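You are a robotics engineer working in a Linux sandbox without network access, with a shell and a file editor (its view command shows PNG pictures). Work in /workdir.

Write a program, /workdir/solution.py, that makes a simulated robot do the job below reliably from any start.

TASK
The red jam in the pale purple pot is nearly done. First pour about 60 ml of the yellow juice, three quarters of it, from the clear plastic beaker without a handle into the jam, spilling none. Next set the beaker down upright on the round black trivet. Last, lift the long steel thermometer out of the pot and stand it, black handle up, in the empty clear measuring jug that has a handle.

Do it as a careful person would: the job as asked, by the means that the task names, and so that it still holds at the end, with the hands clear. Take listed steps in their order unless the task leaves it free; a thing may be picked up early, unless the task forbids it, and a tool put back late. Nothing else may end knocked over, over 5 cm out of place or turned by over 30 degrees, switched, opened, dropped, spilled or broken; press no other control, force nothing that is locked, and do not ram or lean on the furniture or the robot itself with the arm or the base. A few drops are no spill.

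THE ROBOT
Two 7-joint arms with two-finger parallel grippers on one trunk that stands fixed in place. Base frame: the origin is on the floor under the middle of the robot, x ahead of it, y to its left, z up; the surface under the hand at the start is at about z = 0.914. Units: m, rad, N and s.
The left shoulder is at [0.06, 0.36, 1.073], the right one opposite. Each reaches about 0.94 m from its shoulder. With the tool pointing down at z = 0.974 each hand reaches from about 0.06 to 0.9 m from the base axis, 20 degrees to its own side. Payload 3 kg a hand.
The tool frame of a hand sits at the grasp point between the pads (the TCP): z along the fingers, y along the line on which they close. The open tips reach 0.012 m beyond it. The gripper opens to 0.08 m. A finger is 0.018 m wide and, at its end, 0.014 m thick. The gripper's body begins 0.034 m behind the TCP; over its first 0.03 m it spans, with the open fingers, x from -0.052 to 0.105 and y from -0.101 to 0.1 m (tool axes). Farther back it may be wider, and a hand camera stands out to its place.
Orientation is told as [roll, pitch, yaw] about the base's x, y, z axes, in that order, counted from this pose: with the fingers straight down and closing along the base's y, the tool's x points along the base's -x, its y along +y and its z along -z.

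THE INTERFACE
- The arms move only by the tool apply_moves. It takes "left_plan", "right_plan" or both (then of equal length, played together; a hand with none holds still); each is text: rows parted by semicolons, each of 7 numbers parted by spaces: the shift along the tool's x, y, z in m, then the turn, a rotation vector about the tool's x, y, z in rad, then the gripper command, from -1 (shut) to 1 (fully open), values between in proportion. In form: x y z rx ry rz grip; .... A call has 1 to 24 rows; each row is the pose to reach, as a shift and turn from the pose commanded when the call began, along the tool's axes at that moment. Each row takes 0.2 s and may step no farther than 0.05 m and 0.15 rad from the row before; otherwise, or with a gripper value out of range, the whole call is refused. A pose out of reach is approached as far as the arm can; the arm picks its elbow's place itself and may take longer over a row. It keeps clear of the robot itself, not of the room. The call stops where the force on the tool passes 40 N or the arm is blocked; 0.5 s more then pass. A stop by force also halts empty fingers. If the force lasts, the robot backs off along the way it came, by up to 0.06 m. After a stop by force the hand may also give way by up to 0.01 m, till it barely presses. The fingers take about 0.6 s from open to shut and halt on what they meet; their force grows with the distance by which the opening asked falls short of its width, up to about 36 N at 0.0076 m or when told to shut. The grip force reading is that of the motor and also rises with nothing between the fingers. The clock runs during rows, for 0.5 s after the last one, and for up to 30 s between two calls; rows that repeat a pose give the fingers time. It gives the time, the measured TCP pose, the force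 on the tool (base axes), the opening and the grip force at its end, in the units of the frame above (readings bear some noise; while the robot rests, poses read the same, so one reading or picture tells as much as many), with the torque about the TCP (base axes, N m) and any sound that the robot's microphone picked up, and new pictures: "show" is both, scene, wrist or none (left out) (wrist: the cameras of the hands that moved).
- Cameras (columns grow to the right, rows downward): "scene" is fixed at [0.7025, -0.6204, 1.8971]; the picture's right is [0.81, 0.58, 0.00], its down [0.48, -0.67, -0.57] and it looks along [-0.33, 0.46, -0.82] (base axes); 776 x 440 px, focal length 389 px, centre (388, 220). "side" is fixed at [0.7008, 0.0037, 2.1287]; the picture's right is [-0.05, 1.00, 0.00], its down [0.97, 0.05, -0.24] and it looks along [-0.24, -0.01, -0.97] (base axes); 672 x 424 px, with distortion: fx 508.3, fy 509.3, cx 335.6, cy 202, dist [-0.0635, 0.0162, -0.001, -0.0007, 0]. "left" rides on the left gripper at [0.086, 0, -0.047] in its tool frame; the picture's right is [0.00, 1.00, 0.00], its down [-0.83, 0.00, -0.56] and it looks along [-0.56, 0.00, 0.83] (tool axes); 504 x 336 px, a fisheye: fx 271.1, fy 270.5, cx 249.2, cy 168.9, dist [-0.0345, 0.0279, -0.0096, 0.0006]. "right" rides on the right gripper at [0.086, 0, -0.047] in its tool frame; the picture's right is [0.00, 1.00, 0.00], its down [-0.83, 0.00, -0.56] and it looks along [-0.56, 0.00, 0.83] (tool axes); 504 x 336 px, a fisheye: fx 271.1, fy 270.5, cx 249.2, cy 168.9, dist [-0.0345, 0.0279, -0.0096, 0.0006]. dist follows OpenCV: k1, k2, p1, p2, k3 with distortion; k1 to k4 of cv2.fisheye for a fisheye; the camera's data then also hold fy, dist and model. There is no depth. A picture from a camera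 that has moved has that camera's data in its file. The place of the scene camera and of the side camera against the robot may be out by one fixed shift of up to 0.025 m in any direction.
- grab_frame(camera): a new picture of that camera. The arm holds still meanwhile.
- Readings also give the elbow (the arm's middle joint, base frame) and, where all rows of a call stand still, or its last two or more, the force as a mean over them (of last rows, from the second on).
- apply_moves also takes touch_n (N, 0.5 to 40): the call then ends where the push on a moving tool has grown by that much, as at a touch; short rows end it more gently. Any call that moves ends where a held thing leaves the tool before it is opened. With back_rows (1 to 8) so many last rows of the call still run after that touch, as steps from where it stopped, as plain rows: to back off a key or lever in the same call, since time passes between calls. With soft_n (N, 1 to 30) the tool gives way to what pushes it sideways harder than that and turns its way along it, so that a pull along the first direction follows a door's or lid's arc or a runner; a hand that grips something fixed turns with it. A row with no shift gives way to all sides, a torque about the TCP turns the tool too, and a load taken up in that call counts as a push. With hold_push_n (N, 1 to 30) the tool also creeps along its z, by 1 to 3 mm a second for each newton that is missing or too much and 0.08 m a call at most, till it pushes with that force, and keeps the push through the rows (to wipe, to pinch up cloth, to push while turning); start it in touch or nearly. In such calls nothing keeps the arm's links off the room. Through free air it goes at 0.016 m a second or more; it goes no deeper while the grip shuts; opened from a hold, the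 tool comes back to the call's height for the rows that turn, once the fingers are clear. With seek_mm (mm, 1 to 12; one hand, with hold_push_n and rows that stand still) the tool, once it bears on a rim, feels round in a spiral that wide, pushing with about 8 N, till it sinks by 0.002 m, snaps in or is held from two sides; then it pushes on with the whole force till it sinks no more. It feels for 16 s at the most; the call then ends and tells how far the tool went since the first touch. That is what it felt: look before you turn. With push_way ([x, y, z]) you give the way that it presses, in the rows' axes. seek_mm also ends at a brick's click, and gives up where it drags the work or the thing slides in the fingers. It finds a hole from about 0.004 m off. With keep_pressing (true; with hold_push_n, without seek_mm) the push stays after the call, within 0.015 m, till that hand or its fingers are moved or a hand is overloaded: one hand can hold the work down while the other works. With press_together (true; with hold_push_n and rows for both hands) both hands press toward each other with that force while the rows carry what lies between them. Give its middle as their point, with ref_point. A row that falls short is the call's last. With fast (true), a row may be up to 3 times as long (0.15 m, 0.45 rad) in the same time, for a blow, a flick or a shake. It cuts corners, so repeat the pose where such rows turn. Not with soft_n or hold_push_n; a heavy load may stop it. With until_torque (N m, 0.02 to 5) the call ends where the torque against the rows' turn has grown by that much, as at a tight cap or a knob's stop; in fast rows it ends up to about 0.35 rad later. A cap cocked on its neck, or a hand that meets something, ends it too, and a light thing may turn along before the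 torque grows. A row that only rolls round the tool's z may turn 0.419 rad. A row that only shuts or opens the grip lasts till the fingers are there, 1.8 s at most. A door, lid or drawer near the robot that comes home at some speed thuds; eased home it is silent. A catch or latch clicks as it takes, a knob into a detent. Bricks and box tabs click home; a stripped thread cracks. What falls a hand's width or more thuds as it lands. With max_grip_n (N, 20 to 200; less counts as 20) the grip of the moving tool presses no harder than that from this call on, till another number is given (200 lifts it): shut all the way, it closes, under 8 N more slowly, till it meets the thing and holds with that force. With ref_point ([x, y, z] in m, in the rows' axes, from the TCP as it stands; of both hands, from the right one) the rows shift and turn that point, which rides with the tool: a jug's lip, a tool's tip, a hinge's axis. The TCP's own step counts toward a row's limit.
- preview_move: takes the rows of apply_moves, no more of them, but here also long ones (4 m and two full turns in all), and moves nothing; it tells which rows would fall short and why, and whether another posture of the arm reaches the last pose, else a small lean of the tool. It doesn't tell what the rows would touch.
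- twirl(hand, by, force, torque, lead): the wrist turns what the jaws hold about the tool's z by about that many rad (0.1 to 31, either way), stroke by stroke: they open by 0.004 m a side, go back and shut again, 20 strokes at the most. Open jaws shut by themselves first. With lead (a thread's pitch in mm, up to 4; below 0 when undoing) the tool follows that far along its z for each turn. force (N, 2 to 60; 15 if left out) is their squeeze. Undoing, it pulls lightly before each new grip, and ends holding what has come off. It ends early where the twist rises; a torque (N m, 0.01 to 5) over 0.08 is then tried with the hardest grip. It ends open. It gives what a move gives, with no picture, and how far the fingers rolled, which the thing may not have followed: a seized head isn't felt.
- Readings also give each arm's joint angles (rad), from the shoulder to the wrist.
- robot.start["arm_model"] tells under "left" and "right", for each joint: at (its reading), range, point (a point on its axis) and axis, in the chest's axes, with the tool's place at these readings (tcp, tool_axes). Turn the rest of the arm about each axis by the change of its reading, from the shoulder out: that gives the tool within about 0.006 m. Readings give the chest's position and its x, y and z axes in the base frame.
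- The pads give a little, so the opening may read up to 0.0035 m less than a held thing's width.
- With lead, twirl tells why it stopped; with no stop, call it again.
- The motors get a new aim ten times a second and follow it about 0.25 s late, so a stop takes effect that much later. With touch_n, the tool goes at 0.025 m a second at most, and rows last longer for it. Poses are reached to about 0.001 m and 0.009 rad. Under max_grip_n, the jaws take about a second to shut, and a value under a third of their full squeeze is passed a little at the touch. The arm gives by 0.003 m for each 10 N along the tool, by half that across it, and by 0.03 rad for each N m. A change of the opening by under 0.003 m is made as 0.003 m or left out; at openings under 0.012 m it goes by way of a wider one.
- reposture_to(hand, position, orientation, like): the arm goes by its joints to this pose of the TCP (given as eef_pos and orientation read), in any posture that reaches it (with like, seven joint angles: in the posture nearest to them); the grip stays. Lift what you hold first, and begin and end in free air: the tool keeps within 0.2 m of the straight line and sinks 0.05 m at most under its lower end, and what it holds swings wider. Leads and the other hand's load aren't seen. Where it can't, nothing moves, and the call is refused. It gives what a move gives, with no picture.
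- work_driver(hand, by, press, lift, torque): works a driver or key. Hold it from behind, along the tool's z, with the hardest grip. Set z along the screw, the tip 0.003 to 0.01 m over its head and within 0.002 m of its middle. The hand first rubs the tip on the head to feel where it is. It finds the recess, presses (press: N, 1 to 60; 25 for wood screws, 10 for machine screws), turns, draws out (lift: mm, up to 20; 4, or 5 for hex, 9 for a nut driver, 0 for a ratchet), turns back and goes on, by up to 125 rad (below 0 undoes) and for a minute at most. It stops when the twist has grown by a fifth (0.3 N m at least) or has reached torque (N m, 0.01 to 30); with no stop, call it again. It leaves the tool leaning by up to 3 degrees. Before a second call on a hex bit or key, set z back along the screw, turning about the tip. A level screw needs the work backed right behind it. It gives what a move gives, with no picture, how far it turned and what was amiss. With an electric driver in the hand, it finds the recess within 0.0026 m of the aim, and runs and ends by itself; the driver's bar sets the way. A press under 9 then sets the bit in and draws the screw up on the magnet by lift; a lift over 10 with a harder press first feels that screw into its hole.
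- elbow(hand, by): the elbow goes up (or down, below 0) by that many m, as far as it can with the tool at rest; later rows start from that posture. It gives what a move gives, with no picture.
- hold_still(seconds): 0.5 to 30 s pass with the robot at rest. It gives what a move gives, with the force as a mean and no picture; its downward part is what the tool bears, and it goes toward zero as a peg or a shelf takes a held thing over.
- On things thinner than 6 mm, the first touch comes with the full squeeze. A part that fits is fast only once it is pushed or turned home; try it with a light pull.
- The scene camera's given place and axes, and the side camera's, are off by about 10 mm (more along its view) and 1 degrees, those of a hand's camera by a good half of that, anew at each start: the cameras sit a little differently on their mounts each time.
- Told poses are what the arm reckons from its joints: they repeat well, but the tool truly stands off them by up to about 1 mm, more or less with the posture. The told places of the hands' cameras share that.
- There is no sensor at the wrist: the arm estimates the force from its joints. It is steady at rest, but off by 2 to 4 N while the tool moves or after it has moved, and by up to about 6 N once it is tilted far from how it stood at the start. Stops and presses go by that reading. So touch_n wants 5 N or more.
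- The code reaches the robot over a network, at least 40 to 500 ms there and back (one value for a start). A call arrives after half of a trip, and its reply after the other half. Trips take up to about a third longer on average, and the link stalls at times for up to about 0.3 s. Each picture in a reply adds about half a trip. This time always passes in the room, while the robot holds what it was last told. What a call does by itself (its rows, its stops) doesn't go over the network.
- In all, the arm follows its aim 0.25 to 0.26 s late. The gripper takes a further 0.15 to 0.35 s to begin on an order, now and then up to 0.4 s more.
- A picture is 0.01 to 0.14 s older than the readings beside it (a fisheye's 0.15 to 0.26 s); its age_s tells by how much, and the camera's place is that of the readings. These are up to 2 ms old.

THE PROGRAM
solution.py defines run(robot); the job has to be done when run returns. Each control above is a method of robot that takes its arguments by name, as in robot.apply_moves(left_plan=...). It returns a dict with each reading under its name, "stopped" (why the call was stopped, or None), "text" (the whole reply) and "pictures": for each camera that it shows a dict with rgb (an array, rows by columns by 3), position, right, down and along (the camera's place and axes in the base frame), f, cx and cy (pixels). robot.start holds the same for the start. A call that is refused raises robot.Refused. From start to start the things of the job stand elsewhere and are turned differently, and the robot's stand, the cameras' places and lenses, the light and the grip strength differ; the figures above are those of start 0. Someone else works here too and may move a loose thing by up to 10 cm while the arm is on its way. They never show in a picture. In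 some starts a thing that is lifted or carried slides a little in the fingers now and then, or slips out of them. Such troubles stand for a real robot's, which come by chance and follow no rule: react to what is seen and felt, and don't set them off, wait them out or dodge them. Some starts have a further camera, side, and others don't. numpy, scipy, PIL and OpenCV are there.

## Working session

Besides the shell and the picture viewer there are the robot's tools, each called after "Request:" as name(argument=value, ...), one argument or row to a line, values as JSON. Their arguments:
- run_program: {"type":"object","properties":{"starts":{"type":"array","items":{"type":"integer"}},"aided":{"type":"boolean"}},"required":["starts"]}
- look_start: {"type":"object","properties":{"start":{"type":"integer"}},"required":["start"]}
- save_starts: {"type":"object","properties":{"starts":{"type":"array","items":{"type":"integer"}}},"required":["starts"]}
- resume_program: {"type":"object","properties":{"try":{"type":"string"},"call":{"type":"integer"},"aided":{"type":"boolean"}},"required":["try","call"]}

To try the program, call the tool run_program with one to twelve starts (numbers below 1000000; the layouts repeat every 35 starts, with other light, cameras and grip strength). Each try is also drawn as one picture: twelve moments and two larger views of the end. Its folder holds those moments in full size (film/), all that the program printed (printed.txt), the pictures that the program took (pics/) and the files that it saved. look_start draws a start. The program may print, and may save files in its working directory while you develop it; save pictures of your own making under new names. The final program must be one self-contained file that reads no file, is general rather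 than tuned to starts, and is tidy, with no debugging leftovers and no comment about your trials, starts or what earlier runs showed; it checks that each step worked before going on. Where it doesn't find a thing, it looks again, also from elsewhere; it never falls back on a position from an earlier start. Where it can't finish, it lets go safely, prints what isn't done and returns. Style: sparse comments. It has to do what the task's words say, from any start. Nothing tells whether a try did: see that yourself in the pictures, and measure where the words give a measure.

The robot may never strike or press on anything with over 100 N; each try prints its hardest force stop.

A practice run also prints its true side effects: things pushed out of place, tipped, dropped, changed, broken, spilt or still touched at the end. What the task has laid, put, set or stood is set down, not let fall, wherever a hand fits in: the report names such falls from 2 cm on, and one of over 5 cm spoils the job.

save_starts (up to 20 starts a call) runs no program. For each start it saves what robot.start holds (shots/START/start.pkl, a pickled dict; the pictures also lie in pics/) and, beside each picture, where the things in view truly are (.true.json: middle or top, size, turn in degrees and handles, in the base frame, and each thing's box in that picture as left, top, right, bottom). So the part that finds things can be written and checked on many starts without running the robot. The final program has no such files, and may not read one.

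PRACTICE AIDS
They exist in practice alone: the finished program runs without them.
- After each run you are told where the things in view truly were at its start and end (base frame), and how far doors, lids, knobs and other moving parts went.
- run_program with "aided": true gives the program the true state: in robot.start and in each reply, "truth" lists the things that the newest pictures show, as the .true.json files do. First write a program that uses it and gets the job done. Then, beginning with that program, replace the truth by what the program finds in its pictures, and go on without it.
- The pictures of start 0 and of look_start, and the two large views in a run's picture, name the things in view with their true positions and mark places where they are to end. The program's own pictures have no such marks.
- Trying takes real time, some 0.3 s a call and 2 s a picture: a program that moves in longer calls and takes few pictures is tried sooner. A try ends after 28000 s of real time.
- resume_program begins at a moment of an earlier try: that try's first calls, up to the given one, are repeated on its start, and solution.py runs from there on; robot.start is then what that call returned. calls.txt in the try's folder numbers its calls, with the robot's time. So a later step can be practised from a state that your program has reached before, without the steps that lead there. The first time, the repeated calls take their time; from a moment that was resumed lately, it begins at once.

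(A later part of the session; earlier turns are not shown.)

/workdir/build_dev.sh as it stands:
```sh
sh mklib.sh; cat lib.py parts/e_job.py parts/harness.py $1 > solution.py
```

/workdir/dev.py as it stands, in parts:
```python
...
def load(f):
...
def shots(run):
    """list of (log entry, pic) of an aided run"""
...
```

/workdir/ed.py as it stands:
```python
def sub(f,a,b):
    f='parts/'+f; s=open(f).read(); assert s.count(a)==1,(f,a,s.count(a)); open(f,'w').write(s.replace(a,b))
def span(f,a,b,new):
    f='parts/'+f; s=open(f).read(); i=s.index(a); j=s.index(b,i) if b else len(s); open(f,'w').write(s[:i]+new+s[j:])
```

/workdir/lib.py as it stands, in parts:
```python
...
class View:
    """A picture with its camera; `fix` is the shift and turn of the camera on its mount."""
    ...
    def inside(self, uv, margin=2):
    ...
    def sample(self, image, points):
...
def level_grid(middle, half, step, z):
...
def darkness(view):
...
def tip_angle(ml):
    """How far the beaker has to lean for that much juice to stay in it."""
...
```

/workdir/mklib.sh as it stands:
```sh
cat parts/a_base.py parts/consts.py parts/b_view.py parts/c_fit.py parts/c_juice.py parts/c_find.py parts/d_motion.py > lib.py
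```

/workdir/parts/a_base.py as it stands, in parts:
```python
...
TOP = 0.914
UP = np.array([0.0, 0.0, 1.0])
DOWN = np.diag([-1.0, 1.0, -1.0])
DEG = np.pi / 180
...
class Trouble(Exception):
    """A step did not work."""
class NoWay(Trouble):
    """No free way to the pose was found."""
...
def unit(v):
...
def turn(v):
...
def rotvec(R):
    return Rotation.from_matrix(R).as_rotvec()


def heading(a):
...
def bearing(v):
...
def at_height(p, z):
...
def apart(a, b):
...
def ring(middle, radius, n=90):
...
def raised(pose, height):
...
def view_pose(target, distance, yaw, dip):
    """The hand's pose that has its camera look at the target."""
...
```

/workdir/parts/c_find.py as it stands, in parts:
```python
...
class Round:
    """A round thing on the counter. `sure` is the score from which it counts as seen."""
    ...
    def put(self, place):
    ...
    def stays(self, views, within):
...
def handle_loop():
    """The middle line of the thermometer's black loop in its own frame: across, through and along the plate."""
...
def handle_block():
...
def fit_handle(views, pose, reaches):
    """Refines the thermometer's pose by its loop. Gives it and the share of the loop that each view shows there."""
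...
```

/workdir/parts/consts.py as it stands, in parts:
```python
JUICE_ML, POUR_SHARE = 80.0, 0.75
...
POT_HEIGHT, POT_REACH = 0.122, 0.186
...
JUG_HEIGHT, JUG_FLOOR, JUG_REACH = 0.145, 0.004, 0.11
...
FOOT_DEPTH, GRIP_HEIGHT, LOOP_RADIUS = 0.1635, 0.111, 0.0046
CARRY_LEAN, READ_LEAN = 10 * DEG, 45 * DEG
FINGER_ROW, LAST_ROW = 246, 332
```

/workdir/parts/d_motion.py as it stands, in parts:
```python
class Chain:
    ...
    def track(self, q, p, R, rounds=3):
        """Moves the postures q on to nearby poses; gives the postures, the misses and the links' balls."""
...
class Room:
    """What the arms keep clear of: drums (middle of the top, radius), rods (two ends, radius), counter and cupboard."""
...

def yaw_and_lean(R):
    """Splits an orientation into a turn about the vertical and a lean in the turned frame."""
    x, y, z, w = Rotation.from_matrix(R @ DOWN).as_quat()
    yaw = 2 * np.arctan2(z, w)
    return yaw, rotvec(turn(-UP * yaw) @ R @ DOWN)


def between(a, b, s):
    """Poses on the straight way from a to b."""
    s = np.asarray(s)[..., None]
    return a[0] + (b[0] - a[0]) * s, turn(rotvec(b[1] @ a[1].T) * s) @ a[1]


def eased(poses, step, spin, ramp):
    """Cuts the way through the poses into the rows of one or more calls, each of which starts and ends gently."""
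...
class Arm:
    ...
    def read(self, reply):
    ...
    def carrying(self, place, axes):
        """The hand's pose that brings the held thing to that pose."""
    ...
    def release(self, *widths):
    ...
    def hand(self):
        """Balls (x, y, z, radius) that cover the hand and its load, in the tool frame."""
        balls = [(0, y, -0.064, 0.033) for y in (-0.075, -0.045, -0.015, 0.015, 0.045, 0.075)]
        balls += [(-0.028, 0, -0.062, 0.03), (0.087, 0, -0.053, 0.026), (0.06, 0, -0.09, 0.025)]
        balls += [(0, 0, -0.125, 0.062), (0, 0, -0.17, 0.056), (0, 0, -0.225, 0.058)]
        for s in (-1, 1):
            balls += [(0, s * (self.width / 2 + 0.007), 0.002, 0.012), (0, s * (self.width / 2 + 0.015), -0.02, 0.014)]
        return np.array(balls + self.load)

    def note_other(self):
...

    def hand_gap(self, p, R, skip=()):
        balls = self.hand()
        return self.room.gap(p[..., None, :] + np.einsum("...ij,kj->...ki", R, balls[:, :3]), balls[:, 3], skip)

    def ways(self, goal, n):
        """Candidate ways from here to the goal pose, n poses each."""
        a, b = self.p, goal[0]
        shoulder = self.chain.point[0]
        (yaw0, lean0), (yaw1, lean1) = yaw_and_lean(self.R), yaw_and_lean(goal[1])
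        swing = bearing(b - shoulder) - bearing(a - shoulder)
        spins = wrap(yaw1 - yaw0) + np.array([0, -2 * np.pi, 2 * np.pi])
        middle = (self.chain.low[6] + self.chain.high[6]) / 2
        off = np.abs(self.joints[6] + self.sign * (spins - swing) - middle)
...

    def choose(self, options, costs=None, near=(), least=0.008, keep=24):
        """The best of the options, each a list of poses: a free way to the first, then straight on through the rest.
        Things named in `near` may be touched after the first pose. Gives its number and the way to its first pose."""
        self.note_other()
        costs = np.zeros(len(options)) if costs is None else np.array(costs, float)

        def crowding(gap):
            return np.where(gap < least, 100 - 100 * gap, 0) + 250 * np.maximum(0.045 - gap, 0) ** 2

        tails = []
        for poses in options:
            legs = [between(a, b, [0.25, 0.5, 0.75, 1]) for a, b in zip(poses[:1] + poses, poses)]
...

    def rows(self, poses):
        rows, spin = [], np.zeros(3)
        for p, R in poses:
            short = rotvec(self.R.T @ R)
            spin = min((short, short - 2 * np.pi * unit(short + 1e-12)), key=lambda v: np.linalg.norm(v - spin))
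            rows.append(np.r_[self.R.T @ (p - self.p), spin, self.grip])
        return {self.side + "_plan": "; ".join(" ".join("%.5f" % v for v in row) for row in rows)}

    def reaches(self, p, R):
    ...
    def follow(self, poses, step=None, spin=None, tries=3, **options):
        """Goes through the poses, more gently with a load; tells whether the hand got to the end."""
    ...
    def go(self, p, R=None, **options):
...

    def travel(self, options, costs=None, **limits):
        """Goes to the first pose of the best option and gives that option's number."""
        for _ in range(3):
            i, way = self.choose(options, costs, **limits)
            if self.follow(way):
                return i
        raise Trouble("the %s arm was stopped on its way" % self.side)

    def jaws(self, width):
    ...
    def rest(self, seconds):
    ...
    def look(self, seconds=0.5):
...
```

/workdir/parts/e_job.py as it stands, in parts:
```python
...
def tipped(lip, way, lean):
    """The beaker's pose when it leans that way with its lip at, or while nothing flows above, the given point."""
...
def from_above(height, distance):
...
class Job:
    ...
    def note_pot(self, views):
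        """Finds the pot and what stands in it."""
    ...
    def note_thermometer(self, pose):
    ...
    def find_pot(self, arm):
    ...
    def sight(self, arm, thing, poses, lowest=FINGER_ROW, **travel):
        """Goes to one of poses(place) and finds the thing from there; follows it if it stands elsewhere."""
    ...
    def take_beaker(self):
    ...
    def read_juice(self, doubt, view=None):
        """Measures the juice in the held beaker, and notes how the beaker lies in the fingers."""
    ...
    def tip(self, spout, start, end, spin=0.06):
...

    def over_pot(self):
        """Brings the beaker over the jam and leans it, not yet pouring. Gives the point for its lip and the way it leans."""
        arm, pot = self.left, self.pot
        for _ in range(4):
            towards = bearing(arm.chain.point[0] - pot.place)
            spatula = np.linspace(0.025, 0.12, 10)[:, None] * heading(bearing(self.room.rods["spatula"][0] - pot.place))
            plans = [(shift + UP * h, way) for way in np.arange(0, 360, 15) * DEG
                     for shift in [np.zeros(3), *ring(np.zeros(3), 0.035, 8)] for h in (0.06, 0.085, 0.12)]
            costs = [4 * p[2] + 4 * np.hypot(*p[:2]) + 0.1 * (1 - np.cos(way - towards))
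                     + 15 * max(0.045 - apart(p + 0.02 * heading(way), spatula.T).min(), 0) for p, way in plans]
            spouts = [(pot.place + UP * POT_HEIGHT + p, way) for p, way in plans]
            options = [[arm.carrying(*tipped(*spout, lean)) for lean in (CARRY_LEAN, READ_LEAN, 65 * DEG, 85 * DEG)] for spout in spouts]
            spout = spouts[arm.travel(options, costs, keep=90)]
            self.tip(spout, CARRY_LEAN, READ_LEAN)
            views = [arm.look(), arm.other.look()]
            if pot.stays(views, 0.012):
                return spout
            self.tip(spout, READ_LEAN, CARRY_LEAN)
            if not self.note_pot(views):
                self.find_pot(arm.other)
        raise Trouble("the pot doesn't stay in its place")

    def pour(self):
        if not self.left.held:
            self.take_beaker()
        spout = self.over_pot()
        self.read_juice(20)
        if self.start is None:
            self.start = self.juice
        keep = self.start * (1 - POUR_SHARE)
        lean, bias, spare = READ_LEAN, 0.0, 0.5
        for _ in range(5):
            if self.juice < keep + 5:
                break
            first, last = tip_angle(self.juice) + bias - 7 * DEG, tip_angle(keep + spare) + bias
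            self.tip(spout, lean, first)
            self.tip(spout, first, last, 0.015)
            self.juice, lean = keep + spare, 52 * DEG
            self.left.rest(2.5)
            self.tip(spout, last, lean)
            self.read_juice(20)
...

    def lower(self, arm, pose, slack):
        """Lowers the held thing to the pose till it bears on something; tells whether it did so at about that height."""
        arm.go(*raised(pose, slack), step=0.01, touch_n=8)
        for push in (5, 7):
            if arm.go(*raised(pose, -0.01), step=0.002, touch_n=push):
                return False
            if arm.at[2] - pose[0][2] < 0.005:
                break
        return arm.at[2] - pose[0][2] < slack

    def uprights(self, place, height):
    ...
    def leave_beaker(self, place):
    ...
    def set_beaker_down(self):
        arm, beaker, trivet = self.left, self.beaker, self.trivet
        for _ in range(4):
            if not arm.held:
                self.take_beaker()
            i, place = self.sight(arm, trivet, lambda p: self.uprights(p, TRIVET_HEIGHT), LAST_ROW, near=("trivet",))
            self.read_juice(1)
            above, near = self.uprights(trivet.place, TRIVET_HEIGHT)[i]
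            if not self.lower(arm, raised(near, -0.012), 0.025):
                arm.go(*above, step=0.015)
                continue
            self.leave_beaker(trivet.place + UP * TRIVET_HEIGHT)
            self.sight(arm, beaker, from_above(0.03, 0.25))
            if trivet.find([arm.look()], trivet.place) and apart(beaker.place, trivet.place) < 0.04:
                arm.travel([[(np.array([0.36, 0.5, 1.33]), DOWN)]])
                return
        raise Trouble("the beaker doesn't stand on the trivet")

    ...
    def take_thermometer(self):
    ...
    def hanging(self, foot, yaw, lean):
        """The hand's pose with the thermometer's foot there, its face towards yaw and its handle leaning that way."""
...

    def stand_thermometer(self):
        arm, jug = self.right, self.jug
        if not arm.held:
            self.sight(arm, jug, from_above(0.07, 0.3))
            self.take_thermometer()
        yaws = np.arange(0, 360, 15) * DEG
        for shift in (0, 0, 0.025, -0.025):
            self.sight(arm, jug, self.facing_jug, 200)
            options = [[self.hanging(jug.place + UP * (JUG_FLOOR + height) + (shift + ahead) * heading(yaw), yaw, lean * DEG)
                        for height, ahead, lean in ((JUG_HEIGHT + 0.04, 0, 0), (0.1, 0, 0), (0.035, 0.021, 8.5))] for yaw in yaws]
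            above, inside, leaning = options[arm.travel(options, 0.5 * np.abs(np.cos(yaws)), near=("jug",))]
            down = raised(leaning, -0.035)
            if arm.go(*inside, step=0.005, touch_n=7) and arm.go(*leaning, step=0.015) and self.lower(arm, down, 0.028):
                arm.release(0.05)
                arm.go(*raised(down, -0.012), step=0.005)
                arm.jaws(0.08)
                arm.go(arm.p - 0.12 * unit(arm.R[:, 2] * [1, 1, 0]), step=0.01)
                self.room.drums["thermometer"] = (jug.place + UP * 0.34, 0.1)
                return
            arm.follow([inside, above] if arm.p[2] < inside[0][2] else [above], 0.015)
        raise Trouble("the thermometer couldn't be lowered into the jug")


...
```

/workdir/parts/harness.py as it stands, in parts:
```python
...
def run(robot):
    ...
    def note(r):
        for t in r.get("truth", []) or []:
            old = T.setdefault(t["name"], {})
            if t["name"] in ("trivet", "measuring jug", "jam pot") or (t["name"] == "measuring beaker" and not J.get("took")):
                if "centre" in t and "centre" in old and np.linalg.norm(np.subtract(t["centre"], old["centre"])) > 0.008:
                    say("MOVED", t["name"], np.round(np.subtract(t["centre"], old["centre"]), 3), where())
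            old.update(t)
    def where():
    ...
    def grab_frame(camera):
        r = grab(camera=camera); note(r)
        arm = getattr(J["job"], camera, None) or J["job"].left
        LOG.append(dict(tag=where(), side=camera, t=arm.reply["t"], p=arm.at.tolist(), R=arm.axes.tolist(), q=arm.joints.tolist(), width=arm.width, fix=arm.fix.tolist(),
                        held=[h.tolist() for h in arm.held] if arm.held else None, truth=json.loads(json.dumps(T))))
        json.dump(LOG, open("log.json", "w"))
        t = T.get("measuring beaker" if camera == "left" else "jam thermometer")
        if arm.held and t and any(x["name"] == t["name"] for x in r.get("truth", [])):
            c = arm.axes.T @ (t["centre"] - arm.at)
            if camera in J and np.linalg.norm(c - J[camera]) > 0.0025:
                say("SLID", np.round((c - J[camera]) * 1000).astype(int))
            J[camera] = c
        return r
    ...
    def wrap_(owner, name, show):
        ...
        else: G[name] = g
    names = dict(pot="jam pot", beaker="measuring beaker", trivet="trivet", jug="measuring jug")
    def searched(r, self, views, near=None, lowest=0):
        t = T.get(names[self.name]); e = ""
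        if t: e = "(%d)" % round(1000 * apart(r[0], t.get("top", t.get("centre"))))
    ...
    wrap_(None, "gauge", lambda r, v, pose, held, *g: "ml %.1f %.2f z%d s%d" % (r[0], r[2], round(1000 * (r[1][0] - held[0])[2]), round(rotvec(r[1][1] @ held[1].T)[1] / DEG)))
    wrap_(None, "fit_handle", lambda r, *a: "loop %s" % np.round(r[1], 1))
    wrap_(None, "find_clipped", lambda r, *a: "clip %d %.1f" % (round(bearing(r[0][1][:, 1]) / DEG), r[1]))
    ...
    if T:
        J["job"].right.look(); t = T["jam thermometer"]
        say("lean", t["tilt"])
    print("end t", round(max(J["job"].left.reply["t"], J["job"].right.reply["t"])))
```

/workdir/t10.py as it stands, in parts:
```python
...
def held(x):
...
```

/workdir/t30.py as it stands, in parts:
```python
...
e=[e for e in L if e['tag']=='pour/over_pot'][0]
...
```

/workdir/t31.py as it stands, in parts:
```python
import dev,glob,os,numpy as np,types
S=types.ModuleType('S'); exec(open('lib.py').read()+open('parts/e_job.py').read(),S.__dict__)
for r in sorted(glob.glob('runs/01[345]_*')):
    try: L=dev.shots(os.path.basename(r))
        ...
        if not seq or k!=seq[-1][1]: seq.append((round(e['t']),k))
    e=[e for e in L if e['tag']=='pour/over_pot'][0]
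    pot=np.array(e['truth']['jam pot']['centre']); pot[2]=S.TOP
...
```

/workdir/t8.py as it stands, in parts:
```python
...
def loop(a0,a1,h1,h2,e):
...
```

```bash
cd /workdir && sed -i "s#glob.glob('runs/01\[345\]_\*')#glob.glob('runs/'+sys.argv[1])#; s/^import dev,glob/import sys,dev,glob/" t31.py && sed -i "s#    e=\[e for e in L if e\['tag'\]=='pour/over_pot'\]\[0\]#    e=[e for e in L if e['tag']=='pour/over_pot']\n    if not e: continue\n    e=e[0]#" t31.py && python t31.py '0[12][92]_*'; for r in 022_start0 022_start141; do python -c "
import dev
print([(e['tag'].split('/')[-1],round(e['t'])) for e in dev.shots('$r')][8:])"; done; python t30.py 022_start141 | cut -c1-150
```

```text
019_start0 t 69 lip in spatula frame [0.012 0.033 0.24 ] way 25 [(6, [0, 0, 0], 40)]
019_start141 t 80 lip in spatula frame [0.029 0.021 0.215] way 80 [(7, [0, 0, 0], 40), (80, [0, 0, 0], 41)]
019_start149 t 76 lip in spatula frame [0.015 0.032 0.24 ] way -24 [(7, [0, 0, 0], 40), (76, [0, 0, 0], 41)]
019_start151 t 78 lip in spatula frame [ 0.    -0.001  0.24 ] way 135 [(7, [0, 0, 0], 40), (78, [0, 0, 0], 41)]
019_start152 t 74 lip in spatula frame [0.011 0.034 0.275] way 28 [(7, [0, 0, 0], 40), (74, [0, 0, 0], 41)]
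019_start153 t 79 lip in spatula frame [-0.001  0.002  0.24 ] way 149 [(7, [0, 0, 0], 40), (99, [0, 0, 0], 41)]
019_start154 t 84 lip in spatula frame [0.    0.    0.239] way 171 [(8, [0, 0, 0], 40)]
019_start155 t 75 lip in spatula frame [0.013 0.032 0.275] way 25 [(7, [0, 0, 0], 40), (75, [0, 0, 0], 41)]
022_start0 t 70 lip in spatula frame [0.013 0.033 0.24 ] way 25 [(6, [0, 0, 0], 40), (90, [0, 0, 0], 41), (199, [33, 11, -18], 52)]
022_start141 t 80 lip in spatula frame [0.029 0.021 0.214] way 80 [(7, [0, 0, 0], 40), (80, [0, 0, 0], 41), (215, [24, 10, -14], 50)]
022_start151 t 79 lip in spatula frame [ 0.    -0.001  0.24 ] way 135 [(7, [0, 0, 0], 40), (79, [0, 0, 0], 41)]
022_start154 t 85 lip in spatula frame [0.    0.001 0.24 ] way 171 [(8, [0, 0, 0], 40), (110, [0, 0, 0], 41)]
022_start157 t 68 lip in spatula frame [ 0.001 -0.001  0.239] way 155 [(6, [0, 0, 0], 40), (87, [0, 0, 0], 41)]
[('sight', 41), ('take_beaker', 45), ('take_beaker', 50), ('over_pot', 70), ('over_pot', 71), ('read_juice', 73), ('read_juice', 90), ('sight', 108), ('read_juice', 110), ('sight', 122), ('set_beaker_down', 124), ('sight', 130), ('inspect_thermometer', 135), ('inspect_thermometer', 139), ('take_thermometer', 148), ('sight', 174), ('', 199)]
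[('sight', 50), ('take_beaker', 56), ('take_beaker', 61), ('over_pot', 80), ('over_pot', 82), ('read_juice', 84), ('read_juice', 102), ('sight', 115), ('read_juice', 118), ('sight', 133), ('set_beaker_down', 135), ('sight', 142), ('inspect_thermometer', 149), ('inspect_thermometer', 155), ('take_thermometer', 164), ('sight', 186), ('', 215)]
rod [ 0.32435699 -0.09662771  1.01845455] [ 0.24781057 -0.11012491  1.106     ] {'name': 'dotted spatula', 'centre': [0.324, -0.096, 1.015], 'size': [
lip [-0.02473393 -0.02548947  0.18172452] -89.8859382026146
45 [ 0.405 -0.028  1.168] [ 0.53  0.3   0.57  1.48 -0.49  2.04  1.05] hand 7 0.107 body 7 0.199
50 [ 0.405 -0.032  1.168] [ 0.58  0.37  0.57  1.4  -0.55  2.14  1.07] hand 7 0.102 body 7 0.192
55 [ 0.405 -0.036  1.166] [ 0.63  0.44  0.56  1.32 -0.62  2.24  1.07] hand 7 0.096 body 9 0.183
60 [ 0.405 -0.041  1.164] [ 0.68  0.52  0.55  1.25 -0.68  2.33  1.06] hand 7 0.09 body 9 0.167
65 [ 0.405 -0.046  1.161] [ 0.74  0.59  0.53  1.17 -0.75  2.42  1.04] hand 7 0.083 body 9 0.15
70 [ 0.405 -0.052  1.164] [ 0.8   0.67  0.5   1.07 -0.83  2.52  0.99] hand 7 0.081 body 9 0.135
75 [ 0.405 -0.058  1.168] [ 0.87  0.74  0.47  0.97 -0.93  2.61  0.91] hand 7 0.081 body 11 0.116
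80 [ 0.405 -0.065  1.172] [ 0.93  0.82  0.43  0.87 -1.06  2.69  0.8 ] hand 7 0.08 body 11 0.089
85 [ 0.405 -0.071  1.175] [ 1.    0.89  0.38  0.79 -1.19  2.75  0.65] hand 7 0.08 body 11 0.059
[('pour/read_juice', array([ 0.52,  0.29,  0.57,  1.48, -0.48,  2.03,  1.06])), ('pour/read_juice', array([ 0.61,  0.39,  0.54,  1.37, -0.56,  2.18,  
```

```bash
cd /workdir && ls runs/022_start0/film runs/022_start141/film | tr '\n' ' '; python -c "
import cv2,numpy as np,glob,dev
rows=[]
for r in ('022_start0','022_start141'):
    fs=sorted(glob.glob(f'runs/{r}/film/*'))
    ims=[cv2.resize(cv2.imread(fs[i])[100:340,220:470],None,fx=1.6,fy=1.6,interpolation=cv2.INTER_CUBIC) for i in (9,10,11)]
    L=dev.shots(r)
    ims+=[cv2.resize(cv2.imread(L[-3]['file']),(576,384))]
    rows.append(np.hstack(ims))
    for e in L[-3:]: print(e['t'],np.round(e['p'],3),np.round(e['R'][:,2],2))
cv2.imwrite('v/a.png',np.vstack(rows))
"; tail -28 runs/022_start0/calls.txt | tr '\n' ';'
```

```text
runs/022_start0/film: 00_0s.png 01_10s.png 02_28s.png 03_44s.png 04_66s.png 05_76s.png 06_96s.png 07_108s.png 08_130s.png 09_147s.png 10_179s.png 11_199s.png  runs/022_start141/film: 00_0s.png 01_16s.png 02_29s.png 03_46s.png 04_60s.png 05_81s.png 06_94s.png 07_114s.png 08_129s.png 09_159s.png 10_181s.png 11_216s.png 148.0 [ 0.578 -0.04   1.222] [ 0.25  0.85 -0.47]
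174.4 [ 0.299 -0.284  1.378] [ 0.58 -0.58 -0.58]
199.3 [ 0.5   -0.302  1.178] [ 0.   -0.98 -0.2 ]
164.3 [ 4.73e-01 -1.00e-03  1.21e+00] [ 0.43  0.85 -0.31]
186.5 [ 0.429 -0.088  1.376] [-0.   -0.91 -0.42]
215.1 [ 0.427 -0.3    1.177] [ 0.   -1.   -0.02]
98 138.9 s grab_frame;99 139.4 s preview_move;100 143.2 s apply_moves;101 146.9 s apply_moves;102 148.0 s hold_still;103 148.0 s grab_frame;104 151.4 s apply_moves;105 153.3 s apply_moves;106 155.8 s apply_moves;107 158.1 s apply_moves;108 158.6 s preview_move;109 163.5 s apply_moves;110 168.5 s apply_moves;111 173.4 s apply_moves;112 174.4 s hold_still;113 174.5 s grab_frame;114 175.0 s preview_move;115 178.6 s apply_moves;116 183.3 s apply_moves;117 185.8 s apply_moves;118 187.0 s apply_moves;119 191.5 s apply_moves;120 192.6 s apply_moves;121 193.8 s apply_moves;122 194.9 s apply_moves;123 198.2 s apply_moves;124 199.3 s hold_still;125 199.3 s grab_frame;
```

View /workdir/v/a.png

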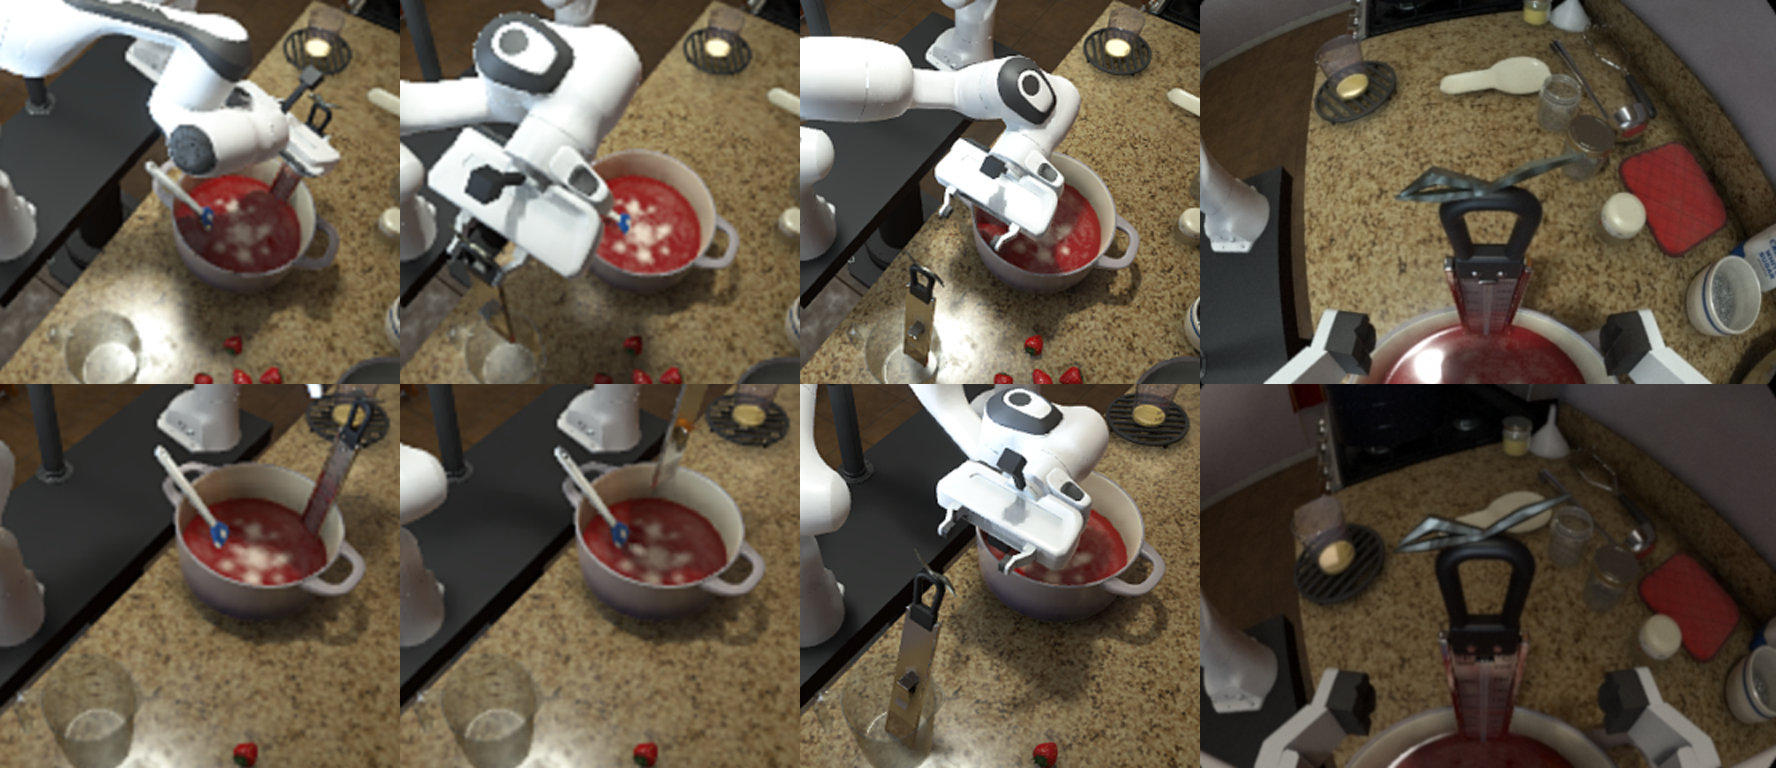

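```bash
cd /workdir && python - <<'E'
from ed import *
sub('a_base.py','''    return Rotation.from_matrix(R).as_rotvec()''','''    return Rotation.from_matrix(R.reshape(-1, 3, 3)).as_rotvec().reshape(R.shape[:-1])''')
sub('d_motion.py','''turn(rotvec(b[1] @ a[1].T) * s) @ a[1]''','''turn(rotvec(b[1] @ a[1].swapaxes(-1, -2)) * s) @ a[1]''')
sub('d_motion.py','''        """Balls (x, y, z, radius) that cover the hand and its load, in the tool frame."""''','''        """Balls (x, y, z, radius) that cover the hand, in the tool frame."""''')
sub('d_motion.py','''        return np.array(balls + self.load)''','''        return balls''')
span('d_motion.py','    def hand_gap(self','    def ways(','''    def hand_gap(self, p, R, skip=(), loaded=True):
        balls = np.array(self.hand() + (self.load if loaded else []))
        return self.room.gap(p[..., None, :] + np.einsum("...ij,kj->...ki", R, balls[:, :3]), balls[:, 3], skip)

''')
span('d_motion.py','    def choose(self','    def rows(','''    def choose(self, options, costs=0.0, near=(), keep=24, empty=0):
        """The best of the options, each a list of poses: a free way to the first, then straight on through the rest.
        Things named in `near` may be touched after the first pose; the last `empty` poses are without the load.
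        Gives the option's number and the way to its first pose."""
        self.note_other()
        P, R = (np.array([[pose[k] for pose in poses[:1] + poses] for poses in options])[:, :, None] for k in (0, 1))
        legs = between((P[:, :-1], R[:, :-1]), (P[:, 1:], R[:, 1:]), [0.25, 0.5, 0.75, 1])
        P, R = (part.reshape(len(options), -1, *part.shape[3:])[:, 3:] for part in legs)
        gaps = [self.hand_gap(P[:, k], R[:, k], near, k < P.shape[1] - 4 * empty) for k in range(P.shape[1])]
        costs = costs + crowding(np.min(gaps, 0))
        order = [i for i in np.argsort(costs) if costs[i] < BARRED / 2][:6 * keep]
        for k in range(0, len(order), keep):
            found = self.best_way([(i, P[i], R[i], costs[i]) for i in order[k:k + keep]], max(12, 300 // len(options)))
            if found:
                return found
        raise NoWay("the %s arm has no free way" % self.side)

    def best_way(self, tails, each, n=24):
        """Plays the most promising ways through with the arm's model, then has the robot confirm the best."""
        ease = np.maximum(LEAST_GAP + 0.03 - self.hand_gap(self.p, self.R), 0) * np.maximum(1 - np.arange(n) / 5, 0)
        picks = []
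        for i, tail_p, tail_R, tail_cost in tails:
            p, R, cost = (np.array(part) for part in zip(*self.ways((tail_p[0], tail_R[0]), n)))
            cost = cost + tail_cost + crowding((self.hand_gap(p, R) + ease).min(1))
            picks += [(i, np.r_[p[k], tail_p], np.r_[R[k], tail_R], cost[k]) for k in np.argsort(cost)[:each]]
        index, p, R, cost = (np.array(part) for part in zip(*picks))
        q, slack, miss, gap = np.tile(self.joints, (len(p), 1)), 9.0, 0.0, 9.0
        for k in range(p.shape[1]):
            q, off, body = self.chain.track(q, p[:, k], R[:, k])
            settle = max(1 - k / 6, 0)
            slack, miss = np.minimum(slack, self.chain.slack(q) + 0.3 * settle), np.maximum(miss, off)
            gap = np.minimum(gap, self.room.gap(body, self.chain.radii) + 0.05 * settle)
        cost = cost + crowding(gap - 0.005) + BARRED * (miss > 0.008) + 5 * np.maximum(0.4 - slack, 0) ** 2 + 2 * (slack < 0.06)
        for _ in range(40):
            k = cost.argmin()
            if cost[k] > BARRED / 2:
                break
            if self.reaches(p[k], R[k]):
                return index[k], list(zip(p[k, :n], R[k, :n]))
            cost = cost + np.exp(-np.linalg.norm(R - R[k], axis=(2, 3)).max(1) - 10 * np.linalg.norm(p - p[k], axis=2).max(1))
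            cost[k] = np.inf
        return None

''')
sub('d_motion.py','options, costs=None, **limits)','options, costs=0.0, **limits)')
sub('d_motion.py','def yaw_and_lean(R):','''def crowding(gap):
    return np.where(gap < LEAST_GAP, BARRED, 0) + 250 * np.maximum(0.045 - gap, 0) ** 2


def yaw_and_lean(R):''')
sub('consts.py','CARRY_LEAN, READ_LEAN = 10 * DEG, 45 * DEG\n','CARRY_LEANS, READ_LEAN = np.array([10, 25, 38]) * DEG, 45 * DEG\nLEAST_GAP, BARRED = 0.008, 100.0\n')

s=open('parts/c_find.py').read()
open('parts/c_find.py','w').write(s+'''

def find_leaning(views, vessel, floor, rim, step):
    """The thermometer standing in a vessel, its foot within radius `floor` and its plate leaning on radius `rim`.
    Gives its pose and the share of its loop that each view shows there."""
    feet = level_grid((0, 0), (floor, floor), step, JUG_FLOOR).reshape(-1, 3)
    feet = feet[np.hypot(feet[:, 0], feet[:, 1]) <= floor]
    up = unit([rim, 0, vessel.height] - feet)
    across = unit([0, 1, 0] - up * up[:, 1:2])
    axes = np.stack([across, np.cross(up, across), up], -1)
    black = np.r_[handle_loop()[::2], handle_block()[::2]]
    beside = np.array([[a, 0, h] for a in (-0.028, 0, 0.028) for h in (0.108, 0.122)])
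    points = feet[:, None] + np.einsum("nij,kj->nki", axes, np.r_[black, beside] + FOOT_DEPTH * UP)
    ways = turn(UP * np.arange(0, 2 * np.pi, step / (rim + 0.1))[:, None])
    images, scores = [cv2.GaussianBlur(darkness(v), (0, 0), 1.5) for v in views], np.zeros((len(ways), len(feet)))
    for way, score in zip(ways, scores):
        for v, image in zip(views, images):
            dark, ok = v.sample(image, vessel.place + points @ way.T)
            lead = np.percentile(dark[:, :len(black)], 25, axis=1) - dark[:, len(black):].mean(1)
            score += np.clip(lead, 0, 1.2) * ok.all(1)
    fits = []
    for k, i in zip(*np.unravel_index(np.argsort(-scores.ravel())[:24:4], scores.shape)):
        fits.append(fit_handle(views, (vessel.place + ways[k] @ (feet[i] + FOOT_DEPTH * up[i]), ways[k] @ axes[i]), (8, 5, 3, 2)))
    return max(fits, key=lambda fit: sum(fit[1]))
''')

span('e_job.py','    def over_pot(self','    def lower(self','''    def over_pot(self):
        """Brings the beaker over the jam, as upright as the arm's reach allows, and leans it, not yet pouring.
        Gives the point for its lip with the way it leans, and the lean at which it came."""
        arm, pot = self.left, self.pot
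        plans = [(shift + UP * h, way, lean) for way in np.arange(0, 360, 15) * DEG for lean in CARRY_LEANS
                 for shift in [np.zeros(3), *ring(np.zeros(3), 0.035, 6)] for h in (0.06, 0.085, 0.12)]
        for _ in range(4):
            towards = bearing(arm.chain.point[0] - pot.place)
            spatula = np.linspace(0.025, 0.12, 10)[:, None] * heading(bearing(self.room.rods["spatula"][0] - pot.place))
            costs = [4 * p[2] + 4 * np.hypot(*p[:2]) + 0.1 * (1 - np.cos(way - towards)) + 1.5 * lean ** 2
                     + 15 * max(0.045 - apart(p + 0.02 * heading(way), spatula.T).min(), 0) for p, way, lean in plans]
            rim = pot.place + UP * POT_HEIGHT
            options = [[arm.carrying(*tipped(rim + p, way, a)) for a in (lean, READ_LEAN, 65 * DEG, 85 * DEG)] for p, way, lean in plans]
            p, way, lean = plans[arm.travel(options, costs, keep=120)]
            spout = rim + p, way
            self.tip(spout, lean, READ_LEAN)
            views = [arm.look(), arm.other.look()]
            if pot.stays(views, 0.012):
                return spout, lean
            self.tip(spout, READ_LEAN, lean)
            if not self.note_pot(views):
                self.find_pot(arm.other)
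        raise Trouble("the pot doesn't stay in its place")

    def pour(self):
        if not self.left.held:
            self.take_beaker()
        spout, carried = self.over_pot()
        self.read_juice(20)
        if self.start is None:
            self.start = self.juice
        keep = self.start * (1 - POUR_SHARE)
        lean, bias, spare = READ_LEAN, 0.0, 0.5
        for _ in range(5):
            if self.juice < keep + 5:
                break
            first, last = tip_angle(self.juice) + bias - 7 * DEG, tip_angle(keep + spare) + bias
            self.tip(spout, lean, first)
            self.tip(spout, first, last, 0.015)
            self.juice, lean = keep + spare, 52 * DEG
            self.left.rest(2.5)
            self.tip(spout, last, lean)
            self.read_juice(20)
            bias, spare = np.clip(last - tip_angle(self.juice), -5 * DEG, 5 * DEG), 2
        self.tip(spout, lean, carried)
        if abs(self.juice - keep) > 12:
            raise Trouble("%.0f ml were poured" % (self.start - self.juice))

''')
sub('e_job.py','''                arm.travel([[(np.array([0.36, 0.5, 1.33]), DOWN)]])
''','''                self.park(arm)
''')
span('e_job.py','    def stand_thermometer(self',None,'''    def stand_in(self, vessel, shift):
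        """Lowers the thermometer into the vessel, `shift` beside its middle, leans it a little towards the rim and lets go."""
        arm, yaws, options = self.right, np.arange(0, 360, 15) * DEG, []
        for yaw in yaws:
            poses = [self.hanging(vessel.place + UP * (JUG_FLOOR + height) + (shift + ahead) * heading(yaw), yaw, lean * DEG)
                     for height, ahead, lean in ((vessel.height + 0.04, 0, 0), (0.1, 0, 0), (0.035, 0.021, 8.5))]
            # The open fingers go a little lower before they draw back, to pass under the tie on the loop.
            p, R = raised(poses[-1], -0.047)
            back = -0.06 * unit(R[:, 2] * [1, 1, 0])
            options.append(poses + [(p, R), (p + back, R), (p + 2 * back + UP * 0.04, R)])
        above, inside, leaning, low, *away = options[arm.travel(options, 0.15 * np.abs(np.cos(yaws)), near=(vessel.name,), empty=3)]
        if arm.go(*inside, step=0.005, touch_n=7) and arm.go(*leaning, step=0.015) and self.lower(arm, raised(leaning, -0.035), 0.028):
            arm.release(0.05)
            arm.go(*low, step=0.005)
            arm.jaws(0.08)
            arm.follow(away, 0.01)
            self.room.rods["thermometer"] = (at_height(low[0], TOP + 0.12), low[0] + UP * 0.04, 0.05)
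            return True
        arm.follow([inside, above] if arm.p[2] < inside[0][2] else [above], 0.015)
        return False

    def in_jug(self):
        """Checks that the black handle stands over the jug."""
        arm, jug = self.right, self.jug
        for yaw in (None, 0, -60, 60):
            if yaw is not None:
                arm.travel([[view_pose(jug.place + UP * 0.26, 0.26, yaw + off, dip)] for off in (0, -20, 20) for dip in (35, 50)])
            pose, shares = find_leaning([arm.look()], jug, 0.038, 0.046, 0.004)
            if shares[0] > 0.4:
                self.note_thermometer(pose)
                return True
        return False

    def stand_thermometer(self):
        arm, jug = self.right, self.jug
        if not arm.held:
            self.sight(arm, jug, from_above(0.07, 0.3))
            self.take_thermometer()
        for shift in (0, 0, 0.025, -0.025):
            self.sight(arm, jug, self.facing_jug, 200)
            if self.stand_in(jug, shift):
                if not self.in_jug():
                    raise Trouble("the thermometer isn't seen standing in the jug")
                return self.park(arm)
        raise Trouble("the thermometer couldn't be lowered into the jug")

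    def park(self, arm):
        places = [np.array([0.36, 0.5, 1.33]) if arm is self.left else at_height(arm.p - 0.05 * arm.R[:, 2], 1.35)]
        places += [np.array([0.33, arm.sign * y, 1.36]) for y in (0.2, 0.35)]
        arm.travel([[(p, DOWN if k or arm is self.left else arm.R)] for k, p in enumerate(places)], [0, 1, 1])

    def put_back(self):
        """Sets down what the hands still hold: the beaker where it stood, the thermometer in the pot."""
        arm, place = self.left, self.beaker.place
        if arm.held:
            axis = (arm.R @ arm.held[1])[:, 2]
            arm.go(arm.p + UP * 0.04, turn(unit(np.cross(axis, UP) + 1e-9) * np.arccos(min(axis[2], 1))) @ arm.R, spin=0.05)
            options = self.uprights(place, 0)
            if self.lower(arm, raised(options[arm.travel(options, near=("trivet",))][1], -0.012), 0.04):
                self.leave_beaker(place)
                self.park(arm)
        if self.right.held and self.stand_in(self.pot, 0.075):
            self.park(self.right)


def run(robot):
    job = Job(robot)
    steps = [("finding the things", job.survey), ("pouring the juice", job.pour),
             ("setting the beaker on the trivet", job.set_beaker_down), ("standing the thermometer in the jug", job.stand_thermometer)]
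    for k, (name, step) in enumerate(steps):
        try:
            step()
        except (Trouble, Slipped, robot.Refused) as trouble:
            print("Not done: %s (%s)." % (", ".join(s[0] for s in steps[k:]), trouble))
            try:
                job.put_back()
            except (Trouble, Slipped, robot.Refused) as trouble:
                print("What the hand holds couldn't be set down (%s)." % trouble)
            return
''')
sub('d_motion.py','costs = costs + crowding(np.min(gaps, 0))','costs = crowding(np.min(gaps, 0)) + costs')
sub('harness.py','''    wrap_(None, "fit_handle", lambda r, *a: "loop %s" % np.round(r[1], 1))''','''    wrap_(None, "fit_handle", lambda r, *a: "loop %s" % np.round(r[1], 1) if "find_leaning" not in [f.name for f in traceback.extract_stack()] else None)
    wrap_(None, "find_leaning", lambda r, *a: "leaning %s %d/%d (%d)" % (np.round(r[1], 1), round(np.arccos(r[0][1][2, 2]) / DEG), T["jam thermometer"]["tilt"], 1000 * np.linalg.norm(r[0][0] - T["jam thermometer"]["centre"])) if T else None)
    wrap_(Job, "over_pot", lambda r, self: "in%d" % round(r[1] / DEG))''')
span('harness.py','    if T:\n        J["job"].right.look()','    print("end t"','')
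E
sh build_dev.sh; cat > t34.py <<'E'
import dev,glob,os,sys,time,numpy as np, solution as S
for r in sorted(glob.glob('runs/'+sys.argv[1])):
    L=dev.shots(os.path.basename(r)); e=L[-1]
    t=e['truth']['jam thermometer']
    if t['centre'][1]>-.3: continue
    jug=S.Round(S.Room(),'jug',[],0,S.JUG_HEIGHT,0); jug.put(S.at_height(e['truth']['measuring jug']['top'],S.TOP))
    v=S.View(dev.load(e['file']),np.array(e['fix'])); t0=time.time()
    pose,sh=S.find_leaning([v],jug,.038,.046,.004)
    print(r,np.round(sh,2),round(np.degrees(np.arccos(pose[1][2,2]))),t['tilt'],np.round((pose[0]-t['centre'])*1000),round(time.time()-t0,1))
E
python t34.py '0[12][592]_*'
```

```text
runs/015_start0 [0.89] 30 31 [-3.  7.  3.] 0.3
runs/015_start140 [0.94] 30 31 [-4.  5.  2.] 0.4
runs/015_start146 [0.2] 20 33 [-41.  79.  18.] 0.4
runs/015_start147 [0.11] 16 31 [-46.  63.  20.] 0.4
runs/015_start148 [0.06] 17 31 [-51.  60.  18.] 0.4
runs/015_start149 [0.94] 30 30 [-4.  6.  3.] 0.3
runs/015_start150 [0.09] 17 31 [-56.  72.  17.] 0.4
runs/019_start149 [0.85] 12 10 [-4.  3. -1.] 0.4
runs/019_start152 [0.7] 17 16 [-5.  5. -4.] 0.4
runs/019_start153 [0.78] 14 14 [-3.  7. -2.] 0.4
runs/019_start155 [0.74] 10 10 [-6.  8. -3.] 0.4
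runs/022_start0 [0.78] 11 10 [-3.  7. -1.] 0.4
runs/022_start141 [0.44] 18 18 [ 1.  5. -4.] 0.4
runs/022_start151 [0.72] 15 16 [-4.  8. -4.] 0.4
runs/022_start154 [0.52] 13 10 [-6.  3. -2.] 0.4
runs/022_start157 [0.76] 10 10 [-8.  8. -2.] 0.4
```

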